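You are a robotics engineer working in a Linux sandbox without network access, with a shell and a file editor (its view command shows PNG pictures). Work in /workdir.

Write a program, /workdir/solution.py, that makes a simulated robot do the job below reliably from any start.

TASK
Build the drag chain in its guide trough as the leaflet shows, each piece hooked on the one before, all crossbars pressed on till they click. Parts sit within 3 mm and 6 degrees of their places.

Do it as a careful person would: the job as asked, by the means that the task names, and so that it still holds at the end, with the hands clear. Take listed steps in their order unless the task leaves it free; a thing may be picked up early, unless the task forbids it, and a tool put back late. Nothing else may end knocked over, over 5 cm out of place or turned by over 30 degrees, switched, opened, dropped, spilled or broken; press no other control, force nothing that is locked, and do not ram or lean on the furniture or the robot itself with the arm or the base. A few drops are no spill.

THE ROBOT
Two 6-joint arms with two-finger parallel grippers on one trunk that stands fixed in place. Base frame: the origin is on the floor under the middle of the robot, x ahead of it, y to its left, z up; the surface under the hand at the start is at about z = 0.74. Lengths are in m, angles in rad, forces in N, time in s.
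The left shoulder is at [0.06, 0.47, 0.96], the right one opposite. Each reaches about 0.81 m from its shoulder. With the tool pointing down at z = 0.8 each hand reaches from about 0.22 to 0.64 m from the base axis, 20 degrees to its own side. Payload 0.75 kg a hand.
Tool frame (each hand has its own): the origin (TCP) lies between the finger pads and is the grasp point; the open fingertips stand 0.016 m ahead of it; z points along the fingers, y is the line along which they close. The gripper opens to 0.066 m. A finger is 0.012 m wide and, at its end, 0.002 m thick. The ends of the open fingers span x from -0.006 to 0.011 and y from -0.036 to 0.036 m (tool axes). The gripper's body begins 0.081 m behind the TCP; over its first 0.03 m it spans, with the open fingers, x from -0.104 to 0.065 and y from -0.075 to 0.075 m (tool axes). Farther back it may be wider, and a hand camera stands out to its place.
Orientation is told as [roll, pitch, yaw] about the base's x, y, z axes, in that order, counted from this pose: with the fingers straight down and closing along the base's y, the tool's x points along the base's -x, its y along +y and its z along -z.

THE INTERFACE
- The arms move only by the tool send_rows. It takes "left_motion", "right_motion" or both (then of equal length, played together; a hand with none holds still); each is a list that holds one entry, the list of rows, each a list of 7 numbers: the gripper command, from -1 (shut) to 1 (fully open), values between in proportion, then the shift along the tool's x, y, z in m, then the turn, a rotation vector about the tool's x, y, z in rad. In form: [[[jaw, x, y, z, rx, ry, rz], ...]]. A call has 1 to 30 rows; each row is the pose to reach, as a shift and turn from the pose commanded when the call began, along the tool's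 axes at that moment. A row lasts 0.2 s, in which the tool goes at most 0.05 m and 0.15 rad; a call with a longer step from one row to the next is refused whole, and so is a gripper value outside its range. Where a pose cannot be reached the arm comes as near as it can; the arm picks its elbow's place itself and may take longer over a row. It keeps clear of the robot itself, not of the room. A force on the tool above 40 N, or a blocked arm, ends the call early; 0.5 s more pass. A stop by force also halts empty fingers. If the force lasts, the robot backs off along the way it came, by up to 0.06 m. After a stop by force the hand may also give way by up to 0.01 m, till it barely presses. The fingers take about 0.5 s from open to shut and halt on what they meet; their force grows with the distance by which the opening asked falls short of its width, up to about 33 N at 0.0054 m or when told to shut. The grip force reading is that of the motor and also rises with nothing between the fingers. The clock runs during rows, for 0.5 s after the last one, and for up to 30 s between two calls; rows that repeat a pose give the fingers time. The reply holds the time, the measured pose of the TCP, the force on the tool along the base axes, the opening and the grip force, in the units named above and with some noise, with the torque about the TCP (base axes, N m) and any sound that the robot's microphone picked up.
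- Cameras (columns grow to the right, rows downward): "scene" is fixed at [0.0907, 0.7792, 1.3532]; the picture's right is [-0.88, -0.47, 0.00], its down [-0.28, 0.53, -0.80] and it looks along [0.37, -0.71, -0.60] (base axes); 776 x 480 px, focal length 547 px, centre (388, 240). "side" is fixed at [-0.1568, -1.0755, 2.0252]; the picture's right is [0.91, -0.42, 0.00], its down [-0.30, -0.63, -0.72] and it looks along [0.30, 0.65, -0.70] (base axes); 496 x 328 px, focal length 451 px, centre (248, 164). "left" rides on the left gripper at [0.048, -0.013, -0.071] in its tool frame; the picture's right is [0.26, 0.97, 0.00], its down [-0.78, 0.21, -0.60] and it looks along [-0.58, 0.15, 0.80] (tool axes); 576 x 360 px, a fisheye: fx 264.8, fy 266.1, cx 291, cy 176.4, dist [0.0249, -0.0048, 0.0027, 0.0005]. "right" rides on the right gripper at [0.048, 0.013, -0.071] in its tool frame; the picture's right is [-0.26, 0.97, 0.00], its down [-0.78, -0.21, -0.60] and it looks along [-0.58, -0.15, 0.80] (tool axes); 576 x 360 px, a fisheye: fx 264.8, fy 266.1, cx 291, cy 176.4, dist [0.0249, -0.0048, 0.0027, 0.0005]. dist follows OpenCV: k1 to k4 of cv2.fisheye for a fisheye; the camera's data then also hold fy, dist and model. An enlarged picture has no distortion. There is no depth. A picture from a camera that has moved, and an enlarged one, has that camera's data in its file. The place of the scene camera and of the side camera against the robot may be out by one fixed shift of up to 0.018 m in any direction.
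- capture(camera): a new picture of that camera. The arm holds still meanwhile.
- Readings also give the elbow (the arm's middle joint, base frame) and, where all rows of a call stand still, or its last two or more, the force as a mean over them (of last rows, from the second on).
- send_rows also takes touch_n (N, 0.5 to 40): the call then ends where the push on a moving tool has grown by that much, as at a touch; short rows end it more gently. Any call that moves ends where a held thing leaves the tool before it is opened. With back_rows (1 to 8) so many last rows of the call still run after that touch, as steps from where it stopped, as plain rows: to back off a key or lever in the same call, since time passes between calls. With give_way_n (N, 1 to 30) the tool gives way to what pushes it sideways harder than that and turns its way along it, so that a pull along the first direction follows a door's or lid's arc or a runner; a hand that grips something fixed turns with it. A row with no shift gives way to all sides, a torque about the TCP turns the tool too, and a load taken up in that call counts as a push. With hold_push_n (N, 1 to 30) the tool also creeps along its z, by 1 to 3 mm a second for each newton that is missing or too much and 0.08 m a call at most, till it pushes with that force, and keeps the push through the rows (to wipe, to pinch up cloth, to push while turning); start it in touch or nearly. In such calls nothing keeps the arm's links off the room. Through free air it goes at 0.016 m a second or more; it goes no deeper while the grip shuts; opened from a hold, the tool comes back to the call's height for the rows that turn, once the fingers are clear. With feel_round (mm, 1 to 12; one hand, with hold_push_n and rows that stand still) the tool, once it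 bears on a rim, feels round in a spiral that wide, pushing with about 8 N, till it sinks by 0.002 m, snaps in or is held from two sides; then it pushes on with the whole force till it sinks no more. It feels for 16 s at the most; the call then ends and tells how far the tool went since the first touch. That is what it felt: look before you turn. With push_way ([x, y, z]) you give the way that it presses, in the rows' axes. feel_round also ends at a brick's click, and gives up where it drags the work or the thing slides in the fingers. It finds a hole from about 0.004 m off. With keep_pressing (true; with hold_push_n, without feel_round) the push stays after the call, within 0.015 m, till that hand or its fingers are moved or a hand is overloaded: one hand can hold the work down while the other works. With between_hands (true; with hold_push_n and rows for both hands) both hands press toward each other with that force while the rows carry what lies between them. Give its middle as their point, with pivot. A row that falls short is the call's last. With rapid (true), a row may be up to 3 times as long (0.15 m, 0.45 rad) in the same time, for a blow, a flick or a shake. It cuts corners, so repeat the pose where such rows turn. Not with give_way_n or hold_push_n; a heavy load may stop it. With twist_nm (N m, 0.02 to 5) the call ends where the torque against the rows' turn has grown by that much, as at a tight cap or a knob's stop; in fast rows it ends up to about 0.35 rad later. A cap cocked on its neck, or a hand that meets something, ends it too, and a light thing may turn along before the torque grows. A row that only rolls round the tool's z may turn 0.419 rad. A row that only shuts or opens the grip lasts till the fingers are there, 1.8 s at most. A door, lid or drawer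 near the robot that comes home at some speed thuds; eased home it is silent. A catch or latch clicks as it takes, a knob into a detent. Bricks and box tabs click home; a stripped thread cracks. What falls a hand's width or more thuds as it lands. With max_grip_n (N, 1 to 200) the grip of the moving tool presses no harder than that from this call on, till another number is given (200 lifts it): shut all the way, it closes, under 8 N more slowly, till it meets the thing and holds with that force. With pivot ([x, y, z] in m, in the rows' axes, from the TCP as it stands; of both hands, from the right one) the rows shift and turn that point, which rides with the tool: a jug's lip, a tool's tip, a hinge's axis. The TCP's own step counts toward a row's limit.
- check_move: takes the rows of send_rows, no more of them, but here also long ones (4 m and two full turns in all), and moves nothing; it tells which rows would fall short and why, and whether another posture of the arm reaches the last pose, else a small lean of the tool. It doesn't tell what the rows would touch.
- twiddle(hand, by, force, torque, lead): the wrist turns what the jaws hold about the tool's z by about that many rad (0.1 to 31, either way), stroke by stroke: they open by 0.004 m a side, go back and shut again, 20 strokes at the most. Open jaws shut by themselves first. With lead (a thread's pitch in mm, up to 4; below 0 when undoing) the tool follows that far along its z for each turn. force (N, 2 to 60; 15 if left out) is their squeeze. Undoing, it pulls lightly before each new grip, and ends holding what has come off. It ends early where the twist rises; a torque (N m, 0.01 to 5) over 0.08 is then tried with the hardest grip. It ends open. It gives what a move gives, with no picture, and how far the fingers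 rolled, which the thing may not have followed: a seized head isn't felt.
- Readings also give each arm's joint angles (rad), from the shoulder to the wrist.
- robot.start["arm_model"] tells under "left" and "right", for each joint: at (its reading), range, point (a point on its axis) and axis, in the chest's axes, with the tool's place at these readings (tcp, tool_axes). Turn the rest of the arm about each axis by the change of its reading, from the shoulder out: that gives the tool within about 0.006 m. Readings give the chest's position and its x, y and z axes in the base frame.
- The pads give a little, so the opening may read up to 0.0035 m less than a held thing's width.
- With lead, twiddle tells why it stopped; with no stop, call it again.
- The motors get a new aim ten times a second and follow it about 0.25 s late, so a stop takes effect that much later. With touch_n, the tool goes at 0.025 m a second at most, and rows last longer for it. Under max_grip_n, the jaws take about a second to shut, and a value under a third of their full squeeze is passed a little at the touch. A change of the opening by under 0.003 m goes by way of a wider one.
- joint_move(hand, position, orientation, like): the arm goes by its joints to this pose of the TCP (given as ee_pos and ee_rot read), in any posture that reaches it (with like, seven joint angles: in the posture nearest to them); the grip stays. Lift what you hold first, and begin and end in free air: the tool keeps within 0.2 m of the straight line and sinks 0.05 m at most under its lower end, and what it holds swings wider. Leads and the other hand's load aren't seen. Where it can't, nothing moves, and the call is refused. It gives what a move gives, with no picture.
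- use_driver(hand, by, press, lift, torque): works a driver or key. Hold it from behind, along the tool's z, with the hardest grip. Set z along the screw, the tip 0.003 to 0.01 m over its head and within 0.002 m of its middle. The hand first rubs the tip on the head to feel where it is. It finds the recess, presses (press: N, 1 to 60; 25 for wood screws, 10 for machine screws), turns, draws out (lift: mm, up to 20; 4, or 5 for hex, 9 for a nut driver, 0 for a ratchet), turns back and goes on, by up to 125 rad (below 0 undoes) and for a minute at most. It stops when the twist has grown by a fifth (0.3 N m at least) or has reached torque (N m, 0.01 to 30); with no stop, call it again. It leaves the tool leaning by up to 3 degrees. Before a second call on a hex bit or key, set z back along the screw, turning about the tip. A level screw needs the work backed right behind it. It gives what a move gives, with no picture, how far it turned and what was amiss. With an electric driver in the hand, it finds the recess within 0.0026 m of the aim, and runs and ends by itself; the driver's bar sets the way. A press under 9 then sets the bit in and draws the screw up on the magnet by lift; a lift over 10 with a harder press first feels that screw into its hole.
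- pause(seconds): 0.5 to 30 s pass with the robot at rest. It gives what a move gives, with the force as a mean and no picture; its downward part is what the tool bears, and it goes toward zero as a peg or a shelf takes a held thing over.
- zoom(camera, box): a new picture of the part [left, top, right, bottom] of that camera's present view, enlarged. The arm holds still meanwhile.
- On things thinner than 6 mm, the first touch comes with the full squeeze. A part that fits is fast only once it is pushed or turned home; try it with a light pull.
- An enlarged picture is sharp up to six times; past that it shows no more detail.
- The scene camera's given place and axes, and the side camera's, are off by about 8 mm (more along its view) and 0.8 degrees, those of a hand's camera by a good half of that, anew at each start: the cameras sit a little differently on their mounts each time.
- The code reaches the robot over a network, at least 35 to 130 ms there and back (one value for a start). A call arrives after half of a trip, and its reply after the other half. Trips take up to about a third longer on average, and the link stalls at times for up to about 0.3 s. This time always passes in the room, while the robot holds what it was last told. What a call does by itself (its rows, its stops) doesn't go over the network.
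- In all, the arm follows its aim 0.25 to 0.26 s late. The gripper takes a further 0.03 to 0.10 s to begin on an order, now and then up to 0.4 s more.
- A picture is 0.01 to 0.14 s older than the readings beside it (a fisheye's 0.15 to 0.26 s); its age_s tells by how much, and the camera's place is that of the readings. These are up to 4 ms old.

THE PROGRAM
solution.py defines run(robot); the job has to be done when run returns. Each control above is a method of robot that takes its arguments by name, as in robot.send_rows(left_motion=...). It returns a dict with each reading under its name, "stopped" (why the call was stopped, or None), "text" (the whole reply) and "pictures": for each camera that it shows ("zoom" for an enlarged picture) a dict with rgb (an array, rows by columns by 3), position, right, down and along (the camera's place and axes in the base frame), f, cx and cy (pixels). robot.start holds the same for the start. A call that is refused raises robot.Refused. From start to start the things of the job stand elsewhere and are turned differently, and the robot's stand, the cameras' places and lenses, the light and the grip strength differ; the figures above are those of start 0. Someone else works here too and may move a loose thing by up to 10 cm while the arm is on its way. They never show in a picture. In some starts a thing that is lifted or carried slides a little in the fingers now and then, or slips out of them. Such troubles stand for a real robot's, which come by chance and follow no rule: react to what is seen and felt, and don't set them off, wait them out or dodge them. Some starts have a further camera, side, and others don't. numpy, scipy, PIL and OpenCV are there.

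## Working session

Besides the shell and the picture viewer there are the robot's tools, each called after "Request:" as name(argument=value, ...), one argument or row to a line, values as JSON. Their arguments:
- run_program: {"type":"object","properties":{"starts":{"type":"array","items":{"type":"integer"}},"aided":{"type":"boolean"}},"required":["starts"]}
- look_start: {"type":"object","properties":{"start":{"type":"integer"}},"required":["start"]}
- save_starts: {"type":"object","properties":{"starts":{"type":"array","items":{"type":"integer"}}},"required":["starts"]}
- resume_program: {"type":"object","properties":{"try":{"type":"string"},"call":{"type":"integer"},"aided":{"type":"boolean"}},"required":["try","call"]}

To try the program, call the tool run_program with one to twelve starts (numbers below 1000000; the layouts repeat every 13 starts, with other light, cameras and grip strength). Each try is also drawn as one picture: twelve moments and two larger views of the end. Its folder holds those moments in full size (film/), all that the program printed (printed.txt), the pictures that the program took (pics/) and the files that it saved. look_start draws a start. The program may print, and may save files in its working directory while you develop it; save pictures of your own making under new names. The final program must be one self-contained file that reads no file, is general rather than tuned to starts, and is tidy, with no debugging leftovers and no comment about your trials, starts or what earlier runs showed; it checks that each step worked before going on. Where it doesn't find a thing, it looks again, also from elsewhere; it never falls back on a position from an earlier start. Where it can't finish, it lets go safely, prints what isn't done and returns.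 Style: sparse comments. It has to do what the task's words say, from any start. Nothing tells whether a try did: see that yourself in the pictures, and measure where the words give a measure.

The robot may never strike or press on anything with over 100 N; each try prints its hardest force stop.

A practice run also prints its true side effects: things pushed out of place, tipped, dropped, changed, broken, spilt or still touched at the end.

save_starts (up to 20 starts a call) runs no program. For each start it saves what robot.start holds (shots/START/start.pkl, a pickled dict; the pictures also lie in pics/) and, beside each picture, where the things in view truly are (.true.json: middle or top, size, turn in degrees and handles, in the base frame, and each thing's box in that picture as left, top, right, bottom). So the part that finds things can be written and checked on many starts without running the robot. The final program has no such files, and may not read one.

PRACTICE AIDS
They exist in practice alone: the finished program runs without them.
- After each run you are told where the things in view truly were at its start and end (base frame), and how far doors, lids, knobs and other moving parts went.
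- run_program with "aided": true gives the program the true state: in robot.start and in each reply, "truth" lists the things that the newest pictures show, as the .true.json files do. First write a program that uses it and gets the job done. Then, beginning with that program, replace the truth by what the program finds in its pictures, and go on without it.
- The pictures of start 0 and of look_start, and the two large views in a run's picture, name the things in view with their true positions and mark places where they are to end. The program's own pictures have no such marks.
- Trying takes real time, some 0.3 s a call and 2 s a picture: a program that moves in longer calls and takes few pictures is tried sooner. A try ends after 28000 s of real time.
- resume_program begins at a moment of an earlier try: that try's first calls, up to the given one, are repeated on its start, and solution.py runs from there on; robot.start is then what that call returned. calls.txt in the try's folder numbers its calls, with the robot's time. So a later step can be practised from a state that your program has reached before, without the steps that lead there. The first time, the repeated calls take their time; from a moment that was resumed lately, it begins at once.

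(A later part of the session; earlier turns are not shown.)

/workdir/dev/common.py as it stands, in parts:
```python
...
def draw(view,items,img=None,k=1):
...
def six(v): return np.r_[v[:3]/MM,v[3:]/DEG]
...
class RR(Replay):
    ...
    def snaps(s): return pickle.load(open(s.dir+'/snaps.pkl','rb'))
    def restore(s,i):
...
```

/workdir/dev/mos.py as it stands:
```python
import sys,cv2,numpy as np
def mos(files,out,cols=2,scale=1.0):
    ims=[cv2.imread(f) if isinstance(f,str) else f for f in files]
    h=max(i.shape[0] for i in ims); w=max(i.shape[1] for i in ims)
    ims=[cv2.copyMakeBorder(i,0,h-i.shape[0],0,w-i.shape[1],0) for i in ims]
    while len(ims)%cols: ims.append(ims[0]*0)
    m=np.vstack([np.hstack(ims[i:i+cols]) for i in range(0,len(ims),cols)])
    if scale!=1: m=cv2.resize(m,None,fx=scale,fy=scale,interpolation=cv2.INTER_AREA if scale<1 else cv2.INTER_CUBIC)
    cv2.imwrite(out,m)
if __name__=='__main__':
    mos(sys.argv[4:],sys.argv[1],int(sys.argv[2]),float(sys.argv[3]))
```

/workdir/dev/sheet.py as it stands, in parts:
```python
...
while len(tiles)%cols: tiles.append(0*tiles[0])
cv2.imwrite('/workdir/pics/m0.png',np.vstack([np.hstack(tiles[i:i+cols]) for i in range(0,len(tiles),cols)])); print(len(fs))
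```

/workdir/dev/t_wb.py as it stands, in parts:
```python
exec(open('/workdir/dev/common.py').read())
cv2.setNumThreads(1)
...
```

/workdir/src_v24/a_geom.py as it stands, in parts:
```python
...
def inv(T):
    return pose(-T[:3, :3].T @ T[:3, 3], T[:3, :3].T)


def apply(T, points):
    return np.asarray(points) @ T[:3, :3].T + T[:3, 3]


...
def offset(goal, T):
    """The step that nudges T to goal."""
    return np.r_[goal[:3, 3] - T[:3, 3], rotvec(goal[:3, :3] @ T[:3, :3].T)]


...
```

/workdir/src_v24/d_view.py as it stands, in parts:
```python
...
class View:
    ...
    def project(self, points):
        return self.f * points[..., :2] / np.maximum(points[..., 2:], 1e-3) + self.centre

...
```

```bash
cd /workdir; cat src/d_view.py; cat src/b_shape.py
```

```text
# ---------------------------------------------------------------- pictures

SLIDE_LIMIT = 60
COLOUR_SHARE = {"anchor": 0.25, "end": 0.08, "link": 0.15, "bar": 0.3}
LENIENCY = {"anchor": 0.0, "end": 0.0, "link": 0.08, "bar": -0.05}


class View:
    """An undistorted picture and the camera's pose as the robot tells it."""

    def __init__(self, picture):
        self.rgb = np.ascontiguousarray(picture["rgb"], np.uint8)
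        self.f = picture["f"]
        self.centre = np.array([picture["cx"], picture["cy"]]) - 0.5
        axes = np.array([picture["right"], picture["down"], picture["along"]]).T
        self.told = pose(picture["position"], Rotation.from_matrix(axes).as_matrix())
        self.size = np.array(self.rgb.shape[1::-1])
        self.tone = cv2.GaussianBlur(16 * np.sqrt(self.rgb.astype(np.float32) + 8), (0, 0), 0.8)
        self.block([])

    def project(self, points):
        return self.f * points[..., :2] / np.maximum(points[..., 2:], 1e-3) + self.centre

    def ray(self, pixel):
        return unit(np.r_[(np.asarray(pixel) - self.centre) / self.f, 1.0])

    def inside(self, pixels, margin=3):
        return ((pixels >= margin) & (pixels <= self.size - 1 - margin)).all(-1)

    def sample(self, image, pixels):
        pixels = pixels.astype(np.float32)
        return cv2.remap(image, pixels[..., 0], pixels[..., 1], cv2.INTER_LINEAR, borderMode=cv2.BORDER_REPLICATE)

    def visible(self, shape, T, others=(), every=1):
        """Edge points of a shape at T (camera frame): places, pixels, pixel normals, silhouette flags."""
        points, out, rim = shape.outline(inv(T)[:3, 3], every)
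        points, out = apply(T, points), out @ T[:3, :3].T
        keep = (points[:, 2] > 0.02) & self.inside(self.project(points))
        points, out, rim = points[keep], out[keep], rim[keep]
        for other, place, margin in [*others, *self.blockers]:
            back = inv(place)
            keep = ~other.hides(apply(back, points), back[:3, 3], margin)
            points, out, rim = points[keep], out[keep], rim[keep]
        return points, self.project(points), unit(out[:, :2]), rim

    def edges_near(self, pixels, normals, reach, count=4):
        """Distances along each normal to the strongest like-directed edges, and their strengths."""
        steps = np.arange(-reach - 2, reach + 3)
        line = pixels[:, None] + steps[:, None] * normals[:, None]
        side = 1.5 * normals[:, None, ::-1] * (1, -1)
        left, mid, right = (self.sample(self.tone, line + k * side) for k in (-1, 0, 1))
        profile = (left + mid + right) / 3
        across = norm(profile[:, 2:] - profile[:, :-2]) / 2
        along = norm(left - right)[:, 2:-2] / 3
        return crests(across, steps[2:-2], along < 0.6 * across[:, 1:-1], count)

    @property
    def pose(self):
        return self.arm.place(self.q) @ self.arm.camera

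    def softened(self, gains=1):
        return cv2.GaussianBlur(np.minimum(self.rgb * np.float32(gains), 255), (0, 0), 1.0) + 6

    @cached_property
    def chroma(self):
        r, g, b = np.moveaxis(self.softened(self.arm.colour_gains), 2, 0)
        return np.dstack([(g - r) / (g + r), (b - g) / (b + g)])

    @cached_property
    def green(self):
        share = np.minimum(self.chroma[..., 0], (self.chroma[..., 0] - 1.5 * self.chroma[..., 1]) / 2)
        return np.clip((share - 0.03) / 0.06, 0, 1)

    @cached_property
    def grey(self):
        return (np.abs(self.chroma - (0, 0.02)) < 0.07).all(-1)

    @cached_property
    def colours(self):
        """For each kind of part, the pixels that have its colour."""
        cyan, blue = np.moveaxis(self.chroma, 2, 0)
        light = cv2.GaussianBlur(self.rgb.mean(2), (0, 0), 1.0)
        board = np.median(light[self.green > 0.5]) if self.green.mean() > 0.03 else np.median(light)
        return {"anchor": (cyan > 0.03) & (blue > 0.05) & (cyan + blue > 0.15), "end": cyan + blue < -0.36,
                "link": self.grey & (light < 1.25 * board), "bar": self.grey & (light > min(1.2 * board, 215))}

    def merit(self, kind, fit, trust=0.0):
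        """A fit's score, lessened down to the share `trust` where the picture lacks the part's colour."""
        if kind not in self.colours or not fit.score:
            return fit.score
        inside = self.cover([(SHAPES[kind], fit.T)], -1) & (self.clear > 0)
        pale = self.chroma.sum(2) < -0.07 if kind == "end" else self.grey
        masks = self.colours[kind], self.colours[kind] | pale
        own, filled = (mask[inside].sum() / (inside.sum() + 1) for mask in masks)
        return fit.score * max(trust, min(1, own / COLOUR_SHARE[kind]) * min(1, filled / 0.8)) + LENIENCY[kind]

    @cached_property
    def contours(self):
        return cv2.Canny(np.uint8(self.tone - 8), 12, 24, L2gradient=True) > 0

    def clutter(self, shape, T):
        """The edges within a shape's outline that are not its own, as a share of its own."""
        rest = np.uint8(self.cover([(shape, T)], -2) * self.clear)
        _, pixels, normals, _ = self.visible(shape, T)
        length = shape.spacing * MM * self.f / norm(T[:3, 3])
        for pixel, half in zip(pixels + 0.5, 0.6 * length * normals[:, ::-1] * (1, -1)):
            cv2.line(rest, np.int32(pixel - half), np.int32(pixel + half), 0, 5)
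        return rest[self.contours].sum() / (len(pixels) * length + 1)

    def stands_out(self, kind, T, others):
        """False where the part's colour runs on beyond its outline, as on paper, or where it is the board's label."""
        body = [(SHAPES[kind], T)]
        ring = self.cover(body, 10) & ~self.cover(body + others, 3) & (self.clear > 0)
        label = self.cover([other for other in others if other[0] is BOARD], 4)[self.cover(body)]
        return self.colours[kind][ring].sum() <= (0.2 if kind == "bar" else 0.5) * ring.sum() and label.mean() < 0.7

    def share(self, shape, T, others=()):
        """How much of a shape's outline is in plain sight."""
        if not self.inside(self.project(apply(T, shape.corners))).any():
            return 0.0
        return len(self.visible(shape, T, others, 4)[0]) / max(len(shape.outline(inv(T)[:3, 3], 4)[0]), 1)

    def ground(self, pixel, height):
        """The point at this height that a pixel shows."""
        eye = self.pose
        ray = eye[:3, :3] @ self.ray(pixel)
        return eye[:3, 3] + ray * (height - eye[2, 3]) / min(ray[2], -0.02)

    def block(self, blockers):
        """Sets the (shape, pose, margin) bodies that hide part of the picture."""
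        self.blockers = blockers
        self.clear = np.float32(~self.cover(blockers, 6))

    def cover(self, bodies, grow=0):
        """The pixels that these bodies take up."""
        mask = np.zeros(self.rgb.shape[:2], np.uint8)
        for shape, T, *_ in bodies:
            for hull in shape.hulls:
                points = apply(T, hull)
                if points[:, 2].max() > 0.02:
                    cv2.fillConvexPoly(mask, cv2.convexHull(np.int32(np.round(self.project(points)))), 1)
        kernel = np.ones((2 * abs(grow) + 1,) * 2, np.uint8)
        return (cv2.dilate if grow > 0 else cv2.erode)(mask, kernel) > 0

    @cached_property
    def edge_maps(self):
        """At half size, for eight directions: how near a clear edge of that direction is."""
        small = cv2.resize(self.tone, None, fx=0.5, fy=0.5, interpolation=cv2.INTER_AREA)
        gx, gy = cv2.Sobel(small, -1, 1, 0) / 12, cv2.Sobel(small, -1, 0, 1) / 12
        xx, yy, xy = dot(gx, gx), dot(gy, gy), dot(gx, gy)
        angle, size = 0.5 * np.arctan2(2 * xy, xx - yy), np.sqrt(xx + yy)
        grid = np.dstack(np.meshgrid(np.arange(size.shape[1]), np.arange(size.shape[0])))
        across = np.dstack([np.cos(angle), np.sin(angle)])
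        crest = clarity(size) * (size >= np.maximum(self.sample(size, grid + across), self.sample(size, grid - across)))
        maps = []
        for k in range(8):
            layer = (crest * np.cos(angle - k * np.pi / 8) ** 20).astype(np.float32)
            layer = cv2.GaussianBlur(cv2.dilate(layer, np.ones((3, 3))), (0, 0), 1.0)
            maps.append(np.pad(layer, SLIDE_LIMIT))
        return np.array(maps)

    def mute(self, bodies):
        """Takes the edges of known bodies out of the edge maps."""
        for body in bodies:
            _, pixels, normals, _ = self.visible(*body[:2], [other for other in bodies if other is not body])
            for k, centre in zip(directions(normals), np.int32(pixels / 2) + SLIDE_LIMIT):
                for layer in (k - 1, k, k - 7):
                    cv2.circle(self.edge_maps[layer], centre, 3, 0, -1)

    def slide(self, pixels, normals, rim, reach):
        """The shift of these edge pixels, within reach, that matches the picture best; and how well."""
        r = int(min(reach / 2, SLIDE_LIMIT - 1))
        corners = np.round(pixels / 2 - 0.25).astype(int) + SLIDE_LIMIT - r
        trust = np.where(rim, 1.0, 0.4).tolist()
        total = np.zeros((2 * r + 1, 2 * r + 1), np.float32)
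        for k, (u, v), w in zip(directions(normals), corners.tolist(), trust):
            total += w * self.edge_maps[k, v:v + 2 * r + 1, u:u + 2 * r + 1]
        v, u = np.unravel_index(total.argmax(), total.shape)
        return 2.0 * np.array([u - r, v - r]), total[v, u] / max(sum(trust), 1)


def directions(normals):
    return (np.round(np.arctan2(normals[:, 1], normals[:, 0]) * 8 / np.pi).astype(int) % 8).tolist()


def crests(profile, places, valid, count):
    """The highest peaks of each row: where they lie and how high they are."""
    a, b, c = profile[:, :-2], profile[:, 1:-1], profile[:, 2:]
    height = np.where((b >= a) & (b > c) & valid, b, 0)
    best = np.argsort(-height, axis=1)[:, :count]
    places = places + np.clip(0.5 * (a - c) / np.minimum(a - 2 * b + c, -1e-6), -1, 1)
    return np.take_along_axis(places, best, 1), np.take_along_axis(height, best, 1)


def clarity(strength):
    excess = np.maximum(strength - 1.5, 0)
    return excess / (excess + 4)


class Fit:
    """A pose (camera frame), the share of its edges that the picture shows, and its certainty."""

    def __init__(self, T, score=0.0, count=0, information=None):
        self.T, self.score, self.count = T, score, count
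        self.information = np.zeros((6, 6)) if information is None else information


def slopes(view, points, normals, origin):
    """How far each edge pixel moves along its normal for a step of the body about origin."""
    along = np.c_[normals, -dot(normals, points[:, :2]) / points[:, 2]] * (view.f / points[:, 2:])
    return np.c_[along, np.cross(points - origin, along)]


def belief(place_sd, turn_sd, axes=None):
    """Information matrix for a pose known to these deviations along the given axes."""
    axes = np.eye(3) if axes is None else axes[:3, :3]
    weights = np.r_[np.ones(3) / np.square(place_sd), np.ones(3) / np.square(turn_sd)]
    return both(axes) @ np.diag(weights) @ both(axes).T


def refine(view, shape, T, prior, reaches, others=(), every=1):
    """Moves T till the shape's edges lie on the picture's; prior ties it to where it began."""
    expected, fit = T, Fit(T)
    for reach in reaches:
        points, pixels, normals, rim = view.visible(shape, T, others, every)
        if len(points) < 12:
            return Fit(T)
        places, strengths = view.edges_near(pixels, normals, reach)
        clear = clarity(strengths)
        trust = np.where(rim, 1.0, 0.5)
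        body = apply(inv(T), points)
        for spread in np.geomspace(0.6 * reach, max(0.2 * reach, 0.8), 5):
            points = apply(T, body)
            misses = places - dot(view.project(points) - pixels, normals)[:, None]
            votes = clear * np.exp(-0.5 * (misses / spread) ** 2)
            votes *= (trust / (votes.sum(1) + 0.25))[:, None]
            J = slopes(view, points, normals, T[:3, 3])
            scale = every / (2.0 * spread) ** 2
            information = scale * (J.T * votes.sum(1)) @ J
            pull = scale * J.T @ (votes * misses).sum(1) + prior @ offset(expected, T)
            T = nudged(T, np.linalg.solve(information + prior, pull))
        hits = (clear * np.exp(-0.5 * (misses / 1.3) ** 2)).max(1)
        fit = Fit(T, hits @ trust / trust.sum(), len(points) * every, information)
    return fit


# ---------------------------------------------------------------- shapes

class Shape:
    """Points along a body's edges, and convex solids that tell what it hides. Built in mm."""

    def __init__(self, spacing=1.5):
        self.spacing = spacing
        self.rows, self.solids, self.hulls = [], [], []

    def edge(self, a, b, normal1, normal2, bevel):
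        count = max(1, int(round(norm(b - a) / self.spacing)))
        core = -bevel * (normal1 + normal2) / (1 + normal1 @ normal2)
        for s in (np.arange(count) + 0.5) / count:
            self.rows.append([*(a + s * (b - a) + core) * MM, *unit(b - a), *normal1, *normal2, bevel * MM])

    def loft(self, base, top, bevel=0.3, edges=True, solid=True, hole=False):
        """A body between two outlines with matching corners."""
        base, top = np.array(base, float), np.array(top, float)
        area = np.cross(base, np.roll(base, -1, 0)).sum(0)
        if area @ (top.mean(0) - base.mean(0)) < 0:
            base, top, area = base[::-1], top[::-1], -area
        cap = unit(area)
        sides = unit(np.cross(np.roll(base, -1, 0) - top, np.roll(top, -1, 0) - base))
        if hole:
            sides = -sides
        for i in range(len(base) if edges else 0):
            j = (i + 1) % len(base)
            self.edge(base[i], base[j], -cap, sides[i], bevel)
            self.edge(top[i], top[j], cap, sides[i], bevel)
            if sides[i - 1] @ (base[j] - base[i]) < -1e-6:
                self.edge(base[i], top[i], sides[i - 1], sides[i], bevel)
        if solid and not hole:
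            normals = np.vstack([sides, cap, -cap])
            self.solids.append(np.c_[normals, dot(normals, np.vstack([base, top[0], base[0]])) * MM])
            self.hulls.append(np.vstack([base, top]) * MM)

    def prism(self, outline, axis, low, high, **options):
        outline = np.array(outline, float)
        self.loft(np.insert(outline, axis, low, 1), np.insert(outline, axis, high, 1), **options)

    def box(self, xs, ys, zs, **options):
        self.prism([(xs[0], ys[0]), (xs[1], ys[0]), (xs[1], ys[1]), (xs[0], ys[1])], 2, *zs, **options)

    def done(self):
        rows = np.array(self.rows)
        self.points, self.tangents, self.normal1, self.normal2 = (rows[:, i:i + 3] for i in (0, 3, 6, 9))
        self.bevel = rows[:, 12]
        self.sharp = dot(self.normal1, self.normal2) < 0.8
        self.planes = np.vstack(self.solids)
        self.first_plane = np.cumsum([0] + [len(s) for s in self.solids[:-1]])
        self.corners = np.vstack(self.hulls)
        self.middle = (self.corners.min(0) + self.corners.max(0)) / 2
        self.radius = norm(self.corners - self.middle).max()
        return self

    def outline(self, eye, every=1):
        """Edge points that face the eye: places, outward directions, and which are silhouettes."""
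        sight = eye - self.points
        front1, front2 = dot(sight, self.normal1) > 0, dot(sight, self.normal2) > 0
        rim = front1 != front2
        index = np.flatnonzero(rim | (front1 & self.sharp))[::every]
        rim = rim[index]
        ridge = unit(self.normal1[index] + self.normal2[index])
        out = unit(np.cross(self.tangents[index], sight[index]))
        out *= np.where(dot(out, ridge) < 0, -1, 1)[:, None]
        points = self.points[index] + self.bevel[index, None] * np.where(rim[:, None], out, ridge)
        probes = self.points[index] + (1.42 * self.bevel[index, None] + 0.1 * MM) * ridge
        seen = ~self.hides(probes, eye)
        return points[seen], out[seen], rim[seen]

    def hides(self, points, eye, margin=0.0):
        hidden = np.zeros(len(points), bool)
        sight = unit(points - eye)
        near = np.flatnonzero(norm(np.cross(sight, self.middle - eye)) < self.radius + margin)
        if len(near):
            normals, reach = self.planes[:, :3], self.planes[:, 3] + margin
            start = (normals @ points[near].T - reach[:, None]).astype(np.float32)
            slope = (normals @ eye - reach).astype(np.float32)[:, None] - start
            slope[slope == 0] = 1e-12
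            crossing = -start / slope
            enter = np.maximum.reduceat(np.where(slope < 0, crossing, 0), self.first_plane)
            leave = np.minimum.reduceat(np.where(slope > 0, crossing, 1), self.first_plane)
            hidden[near] = (np.maximum(enter, 0) < np.minimum(leave, 1)).any(0)
        return hidden


def arc(u, v, radius, first, last, count):
    angles = np.radians(np.linspace(first, last, count))
    return list(zip(u + radius * np.cos(angles), v + radius * np.sin(angles)))


def circle(u, v, radius):
    return arc(u, v, radius, 0, 337.5, 16)


def lattice(xs, ys, zs):
    return np.array(list(product(xs, ys, zs))) * MM
```

```bash
cd /workdir; cat dev/hook.py; cat src/g_arm.py | head -120
```

```text
import pickle as _pk, time as _tm
np.set_printoptions(precision=1,suppress=True,linewidth=170,formatter={'float':lambda v:f'{v:.1f}'})
def six(v): return np.r_[v[:3]/MM,v[3:]/DEG]
class Logged:
    job=None
    def __init__(s,robot):
        s.robot=robot; s.start=robot.start; s.Refused=robot.Refused; s.log=[('start',{},s.strip(robot.start))]; s.truth=robot.start.get('truth'); s.t=0; s.snaps={}
        global ROBOT; ROBOT=s; s.f=open('notes.txt','w')
    def strip(s,r):
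        r=dict(r); r['pictures']={k:{a:b for a,b in p.items() if a!='rgb'} for k,p in r.get('pictures',{}).items()}; return r
    def snap(s):
        j=s.job; b=j and j.bench
        if not b: return
        s.snaps[len(s.log)]=dict(cov=np.float32(j.estimate.cov),leaflet=b.leaflet,tumbled=[p.tumbled for p in b.parts],chain=[b.parts.index(p) for p in j.fitted],
            things=[(t.T,t.state) for t in [b.board,b.trough,*b.parts]],
            arms=[dict(errors=a.errors.copy(),camera=a.camera,colour_gains=a.colour_gains,told_camera=a.told_camera,grip=a.grip,held=None if a.held is None else b.parts.index(a.held),gap=a.gap,q=a.q,last_seen_from=a.last_seen_from) for a in j.arms])
    def __getattr__(s,n):
        def f(**k):
            if n=='zoom': s.snap()
            r=getattr(s.robot,n)(**k); s.log.append((n,k,s.strip(r))); s.t=r.get('time_s',s.t)
            if n in('zoom','capture') and r.get('truth'): s.truth=r['truth']
            if r['stopped']: dbg('STOPPED',r['stopped'][:110])
            if r.get('heard') not in (None,'snap'): dbg('HEARD',r['heard'])
            return r
        return f
    def save(s): _pk.dump(s.log,open('log.pkl','wb')); _pk.dump(s.snaps,open('snaps.pkl','wb')); dbg('END cpu',round(_tm.process_time()),'MB',__import__('resource').getrusage(0).ru_maxrss//1024); s.f.close()
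def dbg(*a): print(f'[{len(ROBOT.log)-1}]',*a,file=ROBOT.f,flush=True)
LIMIT=99; PRESS=14
_run=run
def run(robot):
    r=Logged(robot)
    try: _run(r)
    except BaseException:
        import traceback; dbg(traceback.format_exc()); print('CRASH')
    finally: r.save()
# ---------------------------------------------------------------- arms

TABLE_Z = 0.74
BOARD_Z = TABLE_Z + BOARD_THICKNESS
TRAVEL_Z = BOARD_Z + 68 * MM
SLIP_ROOM = 22 * MM
OPEN_GAP = 66 * MM
ZOOM_BOX = [141, 0, 441, 250]
ROW_SHIFT, ROW_TURN, ROWS_PER_CALL = 0.04, 0.13, 22
JOINT_PLAY = np.array([0.002, 0.0145, 0.0045, 0.0035, 0.003, 0.0015])
WANDER = deviations(0.8 * MM, 0.2 * DEG)


class Mishap(Exception):
    """A part was dropped, or the arm met something."""


class Arm:
    """Moves one arm in true coordinates. A joint trails its aim by its play, which is made up for."""

    def __init__(self, robot, name, estimate):
        self.robot, self.name, self.estimate = robot, name, estimate
        self.linkage = Linkage(robot.start["arm_model"][name], np.array(robot.start["chest position"]))
        self.side = np.sign(self.linkage.shoulder[1])
        self.errors = np.zeros(24)
        self.slot = estimate.enrol(self, np.r_[np.full(6, 0.04), deviations(0.01, 0.01),
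                                               deviations(2 * MM, 0.006), WANDER])
        self.lag, self.strain = np.zeros((2, 6))
        self.clicks = 0
        self.jaw = 1.0
        self.held = self.grip = self.grasp = None
        self.room_ahead = np.ones_like
        self.camera = self.told_camera = None
        self.colour_gains = np.ones(3)
        self.note(robot.start)
        self.last_seen_from = self.q

    def note(self, reply):
        rotation = Rotation.from_euler("xyz", reply[self.name + "_ee_rot"]).as_matrix() @ TOOL_DOWN
        self.read = pose(reply[self.name + "_ee_pos"], rotation)
        self.gap = reply[self.name + "_finger_gap"]
        self.force = np.array(reply.get(self.name + "_mean force", reply[self.name + "_wrist_force"]))
        self.q = self.linkage.solve(self.read)

    def picture(self):
        view = View(self.robot.zoom(camera=self.name, box=ZOOM_BOX)["pictures"]["zoom"])
        if self.camera is None:
            self.camera = self.told_camera = inv(self.read) @ view.told
        view.arm, view.gap = self, self.gap
        view.q = self.linkage.solve(view.told @ inv(self.told_camera))
        view.block([(make_fingers(self.gap), inv(self.camera), 0.7 * MM)])
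        return view

    def wander(self, q):
        """What the error model misses changes from one posture to the next."""
        keep = np.exp(-norm(q - self.last_seen_from) - 0.02)
        self.last_seen_from = q
        self.errors[18:] *= keep
        self.estimate.loosen(slice(self.slot.stop - 6, self.slot.stop), WANDER * np.sqrt(1 - keep ** 2), keep)

    def absorb(self, step):
        self.errors += step

    def mounts(self):
        """The true arm is the ideal one with shifted joint zeros, between these two small offsets."""
        shoulder = pose(self.linkage.shoulder)
        return (nudged(shoulder, self.errors[6:12]) @ inv(shoulder),
                nudged(np.eye(4), self.errors[12:18] + self.errors[18:]))

    def place(self, q):
        stand, flange = self.mounts()
        return stand @ self.linkage.forward(q + self.errors[:6])[0] @ flange

    def joints(self, T):
        stand, flange = self.mounts()
        return self.linkage.solve(inv(stand) @ T @ inv(flange)) - self.errors[:6]

    def freedom(self, T):
        q = self.joints(T)
        x, _, z = np.moveaxis(carry(T, PALM_WAKE), -1, 0)
        clear = ((x > STAND_FRONT) | (z > STAND_TOP)).all(-1)
        return np.minimum(self.linkage.freedom(q), self.linkage.freedom(q + self.errors[:6])) * clear

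    @property
    def tool(self):
        return self.place(self.q)

    def sensitivity(self, q):
        T, J = self.linkage.forward(q + self.errors[:6])
        return np.c_[J, lever(T[:3, 3] - self.linkage.shoulder), both(T), both(T)]

    def send(self, aims):
        """Plays joint aims as rows."""
        back = inv(self.linkage.forward(self.q + self.lag)[0])
        steps = [back @ self.linkage.forward(aim)[0] for aim in aims]
        rows = [[float(v) for v in (self.jaw, *step[:3, 3], *rotvec(step))] for step in steps]
        self.play_rows(rows, aims[-1])

    def play_rows(self, rows, aim):
        reply = self.robot.send_rows(**{self.name + "_motion": [rows]})
        self.note(reply)
        self.lag = np.clip(aim - self.q, -JOINT_PLAY, JOINT_PLAY) * (not reply["stopped"])
        self.strain = (self.strain + aim - self.q - self.lag) * (not reply["stopped"])
        heard = str(reply.get("heard"))
        self.clicks += heard.count("snap") + heard.count("click") - heard.count("pop")
        if self.held is not None and self.gap < MM:
            self.held.put(self.tool @ self.grip, ASKEW, "lost")
            self.held.tumbled, self.held = True, None
            self.rise()  # Fingers that have shut inside a piece would catch it as they open.
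            raise Mishap
        if reply["stopped"]:
            raise Mishap

    def follow(self, path):
        """Goes through these joint angles, in as many calls as it takes."""
        path = list(path) + [path[-1]] * 2
        while path:
            aims, last, lag = [self.q + self.lag], self.q, self.lag
            while path and len(aims) < ROWS_PER_CALL:
                q = path.pop(0)
```

```bash
cd /workdir; cat > dev/t_ov.py <<'E'
exec(open('/workdir/dev/common.py').read())
R=RR(sys.argv[1]); ims=[]
calls=[int(a) for a in sys.argv[2:]]
keys=sorted(R.snaps)
for c in calls:
    j,v=R.restore(c); a=v.arm; i=max(k for k in keys if k<=c); nxt=keys[keys.index(i)+1]
    back=inv(a.camera); after=R.snaps[nxt]['arms'][j.arms.index(a)]['grip']
    sh=a.held.shape
    ctr=v.project(apply(back@a.grip,sh.middle))
    row=[]
    for g in (None,a.grip,after):
        im=draw(v,[] if g is None else [(sh,back@g)],k=2)
        x,y=np.int32(ctr*2); x=np.clip(x,160,im.shape[1]-160); y=np.clip(y,260,im.shape[0]-260)
        row.append(im[y-260:y+260,x-160:x+160])
    ims.append(np.hstack(row)); print(c,six(offset(a.grip,np.eye(4))),six(offset(after,np.eye(4))))
ims+=[0*ims[0]]*(len(ims)%2)
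cv2.imwrite('/workdir/pics/m0.png',cv2.resize(np.vstack([np.hstack(ims[k:k+2]) for k in range(0,len(ims),2)]),None,fx=.8,fy=.8,interpolation=cv2.INTER_AREA))
E
python3 dev/t_ov.py 35_3089 628 647 651 653
```

```text
628 [   5.25   -0.26   29.28 -126.75  126.78    1.39] [   0.09   -1.32   26.33 -115.24  120.01   -8.39]
647 [   5.1    -0.34   29.73 -126.41  126.56    1.55] [   0.65    0.27   27.58 -118.93  121.88   -3.44]
651 [   0.65    0.27   27.58 -118.93  121.88   -3.44] [  -0.58   -0.54   29.47 -118.91  121.82   -3.35]
653 [  -0.58   -0.54   29.47 -118.91  121.82   -3.35] [   7.4    -3.72   39.09  127.03 -122.94  -21.07]
```

View /workdir/pics/m0.png

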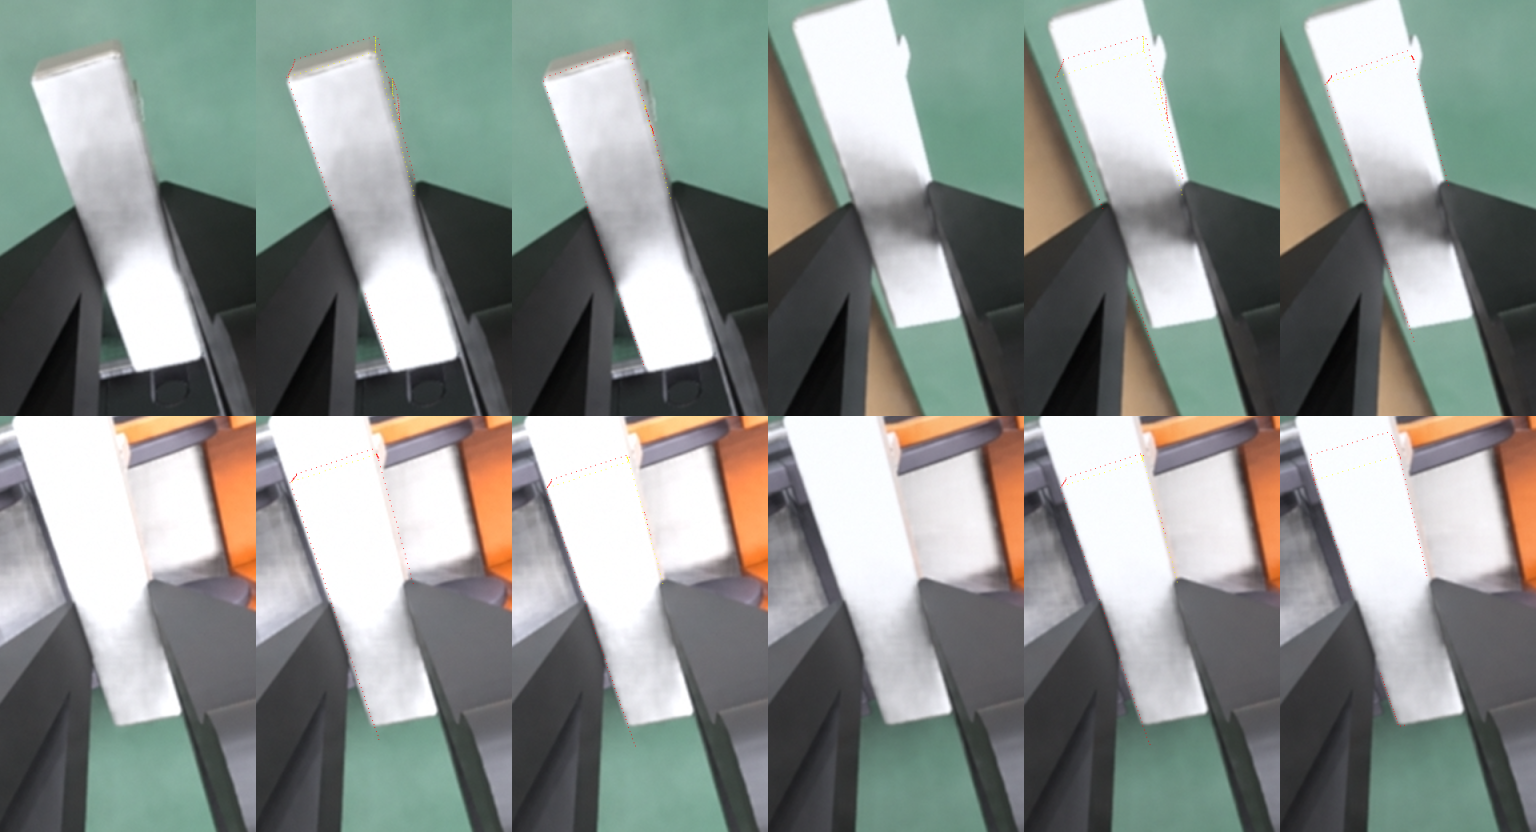

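```bash
cd /workdir; cat src/f_estimate.py src/i_bench.py
```

```text
# ---------------------------------------------------------------- estimation

class Estimate:
    """A Kalman filter over the errors of both arms and the poses of all things."""

    def __init__(self):
        self.cov = np.zeros((0, 0))
        self.members = []

    def enrol(self, member, deviations):
        slot = slice(len(self.cov), len(self.cov) + len(deviations))
        self.cov = np.pad(self.cov, (0, len(deviations)))
        self.members.append((member, slot))
        self.loosen(slot, deviations)
        return slot

    def loosen(self, slot, deviations, keep=1.0):
        self.cov[slot] *= keep
        self.cov[:, slot] *= keep
        self.cov[slot, slot] += np.diag(np.square(deviations))

    def rows(self, *blocks):
        H = np.zeros((len(blocks[0][1]), len(self.cov)))
        for slot, block in blocks:
            H[:, slot] += block
        return H

    def spread(self, H):
        return H @ self.cov @ H.T

    def update(self, H, information, pull):
        link = self.cov @ H.T
        gain = link @ np.linalg.inv(np.eye(len(H)) + information @ H @ link)
        self.cov -= gain @ information @ link.T
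        self.cov = (self.cov + self.cov.T) / 2
        step = gain @ pull
        for member, slot in self.members:
            member.absorb(step[slot])


def deviations(place, angle):
    return np.r_[np.ones(3) * place, np.ones(3) * angle]


def lever(arm):
    """Carries a small motion over to a point that rides along at this offset."""
    M = np.eye(6)
    M[:3, 3:] = np.cross(np.eye(3), arm).T
    return M


def both(R):
    return np.kron(np.eye(2), R[:3, :3])


# ---------------------------------------------------------------- what stands where

COUNTS = {"anchor": 1, "link": LINK_COUNT, "end": 1, "bar": LINK_COUNT}
UPRIGHT = np.eye(4)
STANCES = {kind: [UPRIGHT, turn(x=np.pi / 2), turn(x=-np.pi / 2), turn(x=np.pi)] for kind in COUNTS}
STANCES["bar"] = [UPRIGHT, turn(y=np.pi / 2), turn(y=np.pi)]
FLAT = deviations((8 * MM, 8 * MM, 0.3 * MM), (0.3 * DEG, 0.3 * DEG, 10 * DEG))
ASKEW = deviations((8 * MM, 8 * MM, 2 * MM), 10 * DEG)
PERCHED = deviations(10 * MM, 10 * DEG)
PLACED = deviations(1.5 * MM, 1.5 * DEG)
SIGHTING = deviations((0.15 * MM, 0.15 * MM, 0.3 * MM), 0.15 * DEG)
PLAY = deviations((MM, MM, 10 * MM), (10 * DEG, 10 * DEG, DEG))
GOOD_FIT, CLEAR_FIT = 0.42, 0.58
ALONG = np.arange(-0.42, 0.42, 0.005)
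LEAFLET_LEAN = 0.4


class Thing:
    def __init__(self, kind, shape, estimate):
        self.kind, self.shape, self.estimate = kind, shape, estimate
        self.T = np.eye(4)
        self.state = "lost"
        self.tumbled, self.askew, self.unchecked = False, False, True
        self.doubts = 0
        self.failed_grasps = []
        self.carrier = self.mount = None
        self.slot = estimate.enrol(self, ASKEW)

    def absorb(self, step):
        self.T = nudged(self.T, step)

    def put(self, T, spread, state="loose"):
        self.T, self.state = T, state
        self.askew, self.unchecked, self.doubts = spread[3] > 5 * DEG, True, 0
        self.estimate.loosen(self.slot, spread, keep=0.0)

    def bad_luck(self, grasp):
        return sum(0.5 + 1.5 * (failed.width == grasp.width) + 3 * (failed is grasp) for failed in self.failed_grasps)

    def merit(self, view, fit, trust=0.0):
        """A crossbar's top is plain, whereas its underside has edges, many of them white on white."""
        merit = view.merit(self.kind, fit, trust)
        if self.kind != "bar" or self.state == "fitted" or merit < 0.3:
            return merit
        bonus, allowed = (0.12, 0.45) if fit.T[:3, 2] @ unit(fit.T[:3, 3]) > 0.3 else (0, 0.17)
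        return merit + bonus - max(view.clutter(self.shape, fit.T) - allowed, 0)

    @property
    def middle(self):
        return apply(self.T, self.shape.middle)


class Bench:
    """Keeps track of the kit and the parts. A part is lost, loose, held or fitted."""

    def __init__(self, estimate, kit_pose):
        self.estimate = estimate
        self.board, self.trough = Thing("board", BOARD, estimate), Thing("trough", TROUGH, estimate)
        self.board.put(kit_pose, deviations((0.02, 0.02, 1e-4), (1e-4, 1e-4, 3 * DEG)))
        self.leaflet = np.ones(len(ALONG))
        self.parts = [Thing(kind, SHAPES[kind], estimate) for kind, count in COUNTS.items() for _ in range(count)]

    def those(self, *states, kind=None):
        return [part for part in self.parts if part.state in states and kind in (None, part.kind)]

    def beyond_board(self, points):
        local = apply(inv(self.board.T), points)[..., :2]
        return np.maximum(BOARD_LOW - local, local - BOARD_HIGH).max(-1)

    def in_lane(self, part):
        points = apply(inv(self.trough.T) @ part.T, part.shape.points)[:, :2]
        return (np.abs(points) < TROUGH_HALF + 3 * MM).all(1).any()

    def expect(self, view, thing):
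        """A thing's pose in the camera frame, how that depends on the estimate, and its covariance."""
        arm, back = view.arm, inv(view.pose)
        carried = lever(thing.T[:3, 3] - arm.place(view.q)[:3, 3]) @ arm.sensitivity(view.q)
        H = both(back) @ self.estimate.rows((thing.slot, np.eye(6)), (arm.slot, -carried))
        return back @ thing.T, H, self.estimate.spread(H)

    def learn(self, H, expected, prior, fit, noise):
        pull = (fit.information + prior) @ offset(fit.T, expected)
        blur = np.linalg.inv(np.eye(6) + fit.information * np.square(noise))
        self.estimate.update(H, blur @ fit.information, blur @ pull)

    def bodies(self, view, but=None):
        back = inv(view.pose)
        things = [self.board, self.trough, *self.those("loose", "fitted")]
        return [(thing.shape, back @ thing.T, 0.0) for thing in things if thing is not but]

    def align(self, view, reaches, noise):
        """Matches the green of the board, which works from far off."""
        expected, H, spread = self.expect(view, self.board)
        prior = np.linalg.inv(spread + np.diag(noise ** 2))
        fit = refine(GreenView(view), SHORELINE, expected, prior, reaches)
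        if fit.count > 30:
            self.learn(H, expected, prior, fit, noise)
        return fit.score

    def track(self, view, thing):
        """Refits a thing near its known pose: True if it is there, False if not, None if out of sight."""
        expected, H, spread = self.expect(view, thing)
        others = self.bodies(view, thing)
        if thing in self.parts and view.share(thing.shape, expected, others) < 0.15:
            return None
        noise = SIGHTING * max(1, norm(expected[:3, 3]) / 0.15)
        prior = np.linalg.inv(spread + np.diag(noise ** 2))
        doubt = 2.5 * view.f * np.sqrt(np.trace(spread[:2, :2])) / norm(expected[:3, 3])
        fit = refine(view, thing.shape, expected, prior, (int(np.clip(doubt, 4, 25)), 4, 3), others)
        thing.kind == 'trough' and fit.count > 200 and fit.score < .35 and dbg('      trough', fit.count, round(fit.score, 2)) #D
        if fit.count < 30:
            return None
        if thing.merit(view, fit, 0.85) < GOOD_FIT:
            return None if view.share(thing.shape, expected, others) < 0.6 else False
        self.learn(H, expected, prior, fit, noise)
        return True

    def clear_fit(self, view, part, starts, spread):
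        """The best fit of a part from these poses, if it is a clear match."""
        back, others = inv(view.pose), self.bodies(view, part)
        prior = belief(spread[:3], spread[3:], back)
        fits = [refine(view, part.shape, back @ start, prior, (16, 10, 6, 3), others, every=2) for start in starts]
        for merit, fit in sorted(((part.merit(view, fit), fit) for fit in fits), key=first, reverse=True):
            if merit > CLEAR_FIT and self.credible(view, part, fit.T, others):
                dbg('refit', part.kind, part.state, round(merit, 2), apply(view.pose @ fit.T, part.shape.middle) / MM, six(offset(view.pose @ fit.T, part.T))) #D
                return fit
        return None

    def recover(self, view, part):
        """Gives a part that doesn't match a second chance, from its seat or tipped a little."""
        start = part.carrier.T @ part.mount if part.state == "fitted" else part.T
        tips, spread = ((0, -15 * DEG, 15 * DEG), ASKEW) if part.askew else ((0,), PLACED)
        starts = [pose(part.middle) @ turn(x, y) @ pose(-part.middle) @ start for x, y in product(tips, tips)]
        fit = self.clear_fit(view, part, starts, spread)
        if fit:
            self.estimate.loosen(part.slot, spread / 2)
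            expected, H, _ = self.expect(view, part)
            self.learn(H, expected, 0, fit, SIGHTING)
        return fit is not None

    def observe(self, view):
        """Brings everything up to date from one picture and returns the parts it showed."""
        view.arm.wander(view.q)
        self.track(view, self.board)
        self.track(view, self.trough)
        seen = []
        parts = sorted(self.those("loose", "fitted"), key=lambda part: norm(part.middle - view.pose[:3, 3]))
        for part, there in [(part, self.track(view, part)) for part in parts]:
            if there or there is not None and self.recover(view, part):
                seen.append(part)
                part.doubts = 0
            elif there is not None and part.state == "fitted":
                part.doubts += 1
                dbg('DOUBT', part.kind, part.middle / MM, part.doubts) #D
            elif there is not None:
                part.state, part.unchecked = "lost", True
                dbg('LOST', part.kind, part.middle / MM) #D
        return seen + self.discover(view)

    def refind_trough(self, view):
        """Looks for the trough to either side of where it was, and takes the chain along."""
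        before, chain = self.trough.T, self.those("fitted")
        expected = inv(view.pose) @ before
        prior = belief(np.array([1, 5, 0.1]) * MM, np.array([0.02, 0.02, 2]) * DEG, expected)
        starts = [expected @ shift(y=aside * MM) for aside in range(-20, 21, 4)]
        fits = [refine(view, TROUGH, start, prior, (12, 6, 3),
                       [(part.shape, start @ inv(before) @ part.T, 0.0) for part in chain]) for start in starts]
        score, T = max(((fit.score * (fit.count > 100), fit.T) for fit in fits), key=first)
        if score > CLEAR_FIT and norm(offset(T, expected)[:3]) > 2 * MM:
            dbg('TROUGH MOVED', score, six(offset(view.pose @ T, before))) #D
            for thing in [self.trough, *chain]:
                thing.T = view.pose @ T @ inv(before) @ thing.T
            self.jostle(1.5 * MM)

    def jostle(self, by=0.8 * MM):
        """Work on the chain may have shifted the trough and what is in it, each part within its play."""
        self.estimate.loosen(self.trough.slot, deviations((0.5 * MM, 0.5 * MM, 0), (0, 0, 0.15 * DEG)))
        for part in self.those("fitted"):
            self.estimate.loosen(part.slot, deviations((by, by, 0), (0, 0, 0.4 * DEG)))
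        for part in self.those("fitted"):
            seat = part.carrier.T @ part.mount
            carried = lever(seat[:3, 3] - part.carrier.T[:3, 3])
            H = self.estimate.rows((part.slot, np.eye(6)), (part.carrier.slot, -carried))
            self.estimate.update(H, np.diag(PLAY ** -2), offset(seat, part.T) / PLAY ** 2)

    def discover(self, view):
        found = []
        for kind in COUNTS:
            for spot in self.spots(view, kind) if self.those("lost", kind=kind) else ():
                for part in sorted(self.those("lost", kind=kind), key=lambda part: norm(part.middle - spot))[:1]:
                    if self.locate(view, part, spot):
                        found.append(part)
        return found

    def spots(self, view, kind):
        """Places where a patch of this kind's colour and size belongs to no known thing."""
        height = BOARD_Z + SHAPES[kind].middle[2]
        per_mm = MM * view.f / max(view.pose[2, 3] - height, 0.1) / 4
        open_ground = view.clear * ~view.cover(self.bodies(view), 3)

        def small(mask):
            return cv2.resize(mask * open_ground, None, fx=0.25, fy=0.25, interpolation=cv2.INTER_AREA)

        grey = cv2.GaussianBlur(small(view.grey), (0, 0), 4 * per_mm) > 0.5
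        core = cv2.distanceTransform(np.uint8(grey), cv2.DIST_L2, 3) > 36 * per_mm
        backdrop = cv2.distanceTransform(np.uint8(~core), cv2.DIST_L2, 3) < 40 * per_mm
        size = (8 if kind == "bar" else 20) * per_mm
        mask = small(view.colours[kind]) * ~backdrop
        heat = cv2.GaussianBlur(mask, (0, 0), size, borderType=cv2.BORDER_CONSTANT)
        for _ in range(10):
            _, top, _, pixel = cv2.minMaxLoc(heat)
            if top < 0.8 * COLOUR_SHARE[kind]:
                return
            cv2.circle(heat, pixel, int(20 * per_mm + size), 0, -1)
            spot = view.ground(4 * np.array(pixel) + 1.5, height)
            if self.on_table(spot):
                yield spot

    def on_table(self, points):
        ahead = apply(inv(self.board.T), points)[..., 1] > TABLE_FRONT - 0.01
        return ahead & (self.beyond_board(points) < 0.16) & (self.before_leaflet(points) > 0.003)

    def map_leaflet(self, views):
        """The leaflet is the large grey patch behind the board."""
        behind = np.arange(BOARD_HIGH[1] + 0.01, 0.45, 0.005)
        grid = apply(self.board.T, np.dstack(np.meshgrid(ALONG, behind, [-BOARD_THICKNESS], indexing="ij")))
        total, count = plan_view(views, grid, lambda view: view.grey)
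        paper = np.uint8(cv2.blur(np.float32(total >= 0.7 * count), (3, 3)) > 0.4)
        paper = cv2.morphologyEx(paper, cv2.MORPH_CLOSE, np.ones((3, 3)))
        paper = cv2.morphologyEx(paper, cv2.MORPH_OPEN, np.ones((15, 13))) & (count > 0.5)
        foot = np.where(paper.sum(1) > 5, behind[paper.argmax(1)], 1.0)
        self.leaflet = cv2.erode(foot, np.ones((7, 1))).ravel()

    def before_leaflet(self, points):
        x, y, z = np.moveaxis(apply(inv(self.board.T), points), -1, 0)
        return np.interp(x, ALONG, self.leaflet, 1, 1) + LEAFLET_LEAN * z - y

    def locate(self, view, part, spot):
        """Searches all headings and stances of a part round a spot."""
        shape, back, others = part.shape, inv(view.pose), self.bodies(view, part)
        reach = 25 * MM * view.f / norm(apply(back, spot))
        best = GOOD_FIT + 0.05, None
        for stance in STANCES[part.kind] if part.tumbled else STANCES[part.kind][:1 + (part.kind == "bar")]:
            rough = []
            for yaw in np.arange(0, 360, 12) * DEG:
                T = pose(spot) @ turn(z=yaw) @ stance @ pose(-shape.middle)
                _, pixels, normals, rim = view.visible(shape, back @ T, every=3)
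                if len(pixels) > 25:
                    slip, score = view.slide(pixels, normals, rim, reach)
                    moved = view.ground(view.project(apply(back, spot)) + slip, spot[2])
                    rough.append((score, pose(moved - spot) @ T))
            for score, T in sorted(rough, key=first)[-4:]:
                for start, spread in self.restings(view, shape, T) if score > 0.2 else ():
                    prior = belief(spread[:3], spread[3:], back)
                    wide = int(np.clip(reach / 4, 6, 20))
                    fit = refine(view, shape, back @ start, prior, (wide, wide // 2, 3), others, every=2)
                    merit = part.merit(view, fit) - 0.02 * (spread is ASKEW) - 0.02 * (stance is not UPRIGHT)
                    if merit > best[0] and self.credible(view, part, fit.T, others):
                        best = merit, view.pose @ fit.T
            if best[0] > 0.6 and part.kind != "bar":
                break
        part.found = best[0]; best[1] is None or dbg('found', part.kind, apply(best[1], shape.middle) / MM, round(best[0], 2)) #D
        if best[1] is not None:
            edge = np.abs(self.beyond_board(apply(best[1], shape.middle))) < shape.radius
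            part.put(best[1], ASKEW if edge else FLAT)
            self.track(view, part)
        return best[1] is not None

    def rummage(self, view, part, spot):
        """Searches for a part that lies any way up on top of other things."""
        shape, back, stances = part.shape, inv(view.pose), STANCES[part.kind]
        chance, lean = np.random.default_rng(0), (40 if part.kind == "bar" else 18) * DEG
        pixel = view.project(apply(back, spot))
        view.mute(self.bodies(view))
        rough = []
        for i in range(4000):
            stance = turn(*chance.normal(0, lean, 2)) @ turn(z=chance.uniform(0, 2 * np.pi)) @ stances[i % len(stances)]
            stance, height = stance @ pose(-shape.middle), BOARD_Z + chance.uniform(15, 58) * MM
            _, pixels, normals, rim = view.visible(shape, back @ pose(view.ground(pixel, height)) @ stance, every=4)
            if len(pixels) > 30:
                slip, score = view.slide(pixels, normals, rim, 2 * SLIDE_LIMIT)
                rough.append((score, pose(view.ground(pixel + slip, height)) @ stance))
        fit = self.clear_fit(view, part, [T for _, T in sorted(rough, key=first)[-60:]], PERCHED)
        if fit:
            part.put(view.pose @ fit.T, PERCHED)
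            self.track(view, part)
        return fit is not None

    def credible(self, view, part, T, others):
        """False for a match (camera frame) that is half hidden, off the table, or really another thing."""
        middle = apply(view.pose @ T, part.shape.middle)
        twins = [other for other in self.those("loose", "fitted", kind=part.kind) if other is not part]
        apart = np.array((12, 12, 60) if part.kind == "bar" else 30) * MM
        return (self.on_table(middle) and all(norm((middle - twin.middle) / apart) > 1 for twin in twins)
                and view.share(part.shape, T, others) > 0.6 and view.stands_out(part.kind, T, others))

    def restings(self, view, shape, T):
        """Ways to rest that look like T: on the board, on the table, or tipped over the board's edge."""
        middle, R = apply(T, shape.middle), T[:3, :3]
        pixel = view.project(apply(inv(view.pose), middle))
        beyond = self.beyond_board(middle)

        def on(level, rotation):
            height = level - ((shape.corners - shape.middle) @ rotation.T)[:, 2].min()
            return pose(view.ground(pixel, height), rotation) @ pose(-shape.middle)

        if beyond < 15 * MM:
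            yield on(BOARD_Z, R), FLAT
        if beyond > 0:
            yield on(TABLE_Z, R), FLAT
        if -25 * MM < beyond < shape.radius:
            outward = unit([self.beyond_board(middle + MM * axis) - beyond for axis in np.eye(3)])
            sideways = R[:, 1] * np.sign(R[:, 1] @ outward)
            for way, angle in ((outward, 14), (sideways, 18), (outward, 30)):
                yield on(TABLE_Z, rot(np.cross(UP, way) * angle * DEG) @ R), ASKEW
```

```bash
cd /workdir; for d in runs/026_* runs/035_*; do echo -n "$d "; tail -8 $d/notes.txt | grep 'FITTED bar' | sed 's/[][]/ /g' | awk '{printf "%s ", $7} END{print ""}'; done; echo; grep -h PARKED runs/02[56]_*/notes.txt runs/035_*/notes.txt | sed 's/[][]/ /g' | awk '{print $3,$4,$5,$6,$7,$8,$9}' | sort -k4 -g | awk 'NR<=4||1' | (head -5; echo ...; tail -12); grep -h PARKED runs/02[56]_*/notes.txt runs/035_*/notes.txt | wc -l;  grep -h PARKED runs/02[56]_*/notes.txt runs/035_*/notes.txt | sed 's/[][]/ /g' | awk '{print $3,$4,$5,$6,$7,$8,$9}' | sort -k4 -g | tail -12
```

```text
runs/026_start184 1.6 1.6 1.7 1.9 1.8 1.9 
runs/026_start191 2.1 2.1 1.5 1.4 1.7 1.7 
runs/026_start193 2.0 2.3 2.2 2.2 2.1 2.4 
runs/026_start194 1.9 2.2 2.1 2.0 2.1 2.0 
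runs/026_start195 2.7 2.1 1.9 2.3 2.0 2.2 
runs/026_start196 1.7 1.7 2.0 2.0 2.3 2.4 
runs/026_start197 1.3 1.7 1.1 1.3 1.6 1.7 
runs/026_start198 1.8 2.0 2.0 2.1 2.7 2.7 
runs/026_start199 1.7 1.7 1.6 1.9 2.4 2.3 
runs/026_start200 2.0 1.8 2.1 1.8 1.6 1.7 
runs/035_start3065 2.1 1.8 1.8 2.1 2.1 1.8 
runs/035_start3075 1.4 1.0 1.1 1.2 1.7 1.6 
runs/035_start3086 1.8 2.0 2.1 2.1 2.2 2.0 
runs/035_start3089 1.8 2.0 2.2 1.9 2.0 -0.1 
runs/035_start3091 1.9 2.4 1.4 1.5 1.4 1.3 
runs/035_start604211 2.5 1.5 1.1 1.1 1.3 1.4 

loose 0.3 0.8 -0.1 0.6 -0.2 0.3
loose 1.1 -1.0 0.0 -0.1 -0.2 -0.2
loose 0.2 -1.2 0.1 0.2 -0.3 0.0
loose 0.2 0.9 0.2 0.2 0.2 0.0
loose -0.3 -1.2 0.3 0.5 -4.6 0.0
...
112
loose 0.1 -0.8 2.2 -0.4 -0.6 -0.4
loose 0.2 0.3 2.3 -0.7 1.3 -0.0
loose 3.4 1.6 2.4 -0.5 -4.8 -1.3
loose -1.5 0.2 2.5 0.5 0.9 -0.3
loose -3.6 -0.2 2.8 -1.1 -1.4 0.9
loose 3.4 2.3 3.2 1.0 0.1 0.7
loose -1.3 -0.6 3.5 -1.8 0.1 0.1
loose 5.8 1.1 3.8 -1.5 0.9 -1.3
loose 0.8 5.6 5.4 -0.1 -0.2 -3.7
loose 1.8 0.7 6.1 0.4 -0.2 -2.3
loose 2.0 -2.8 6.5 0.7 0.0 2.6
loose 1.5 3.2 7.8 0.2 0.0 -3.9
```

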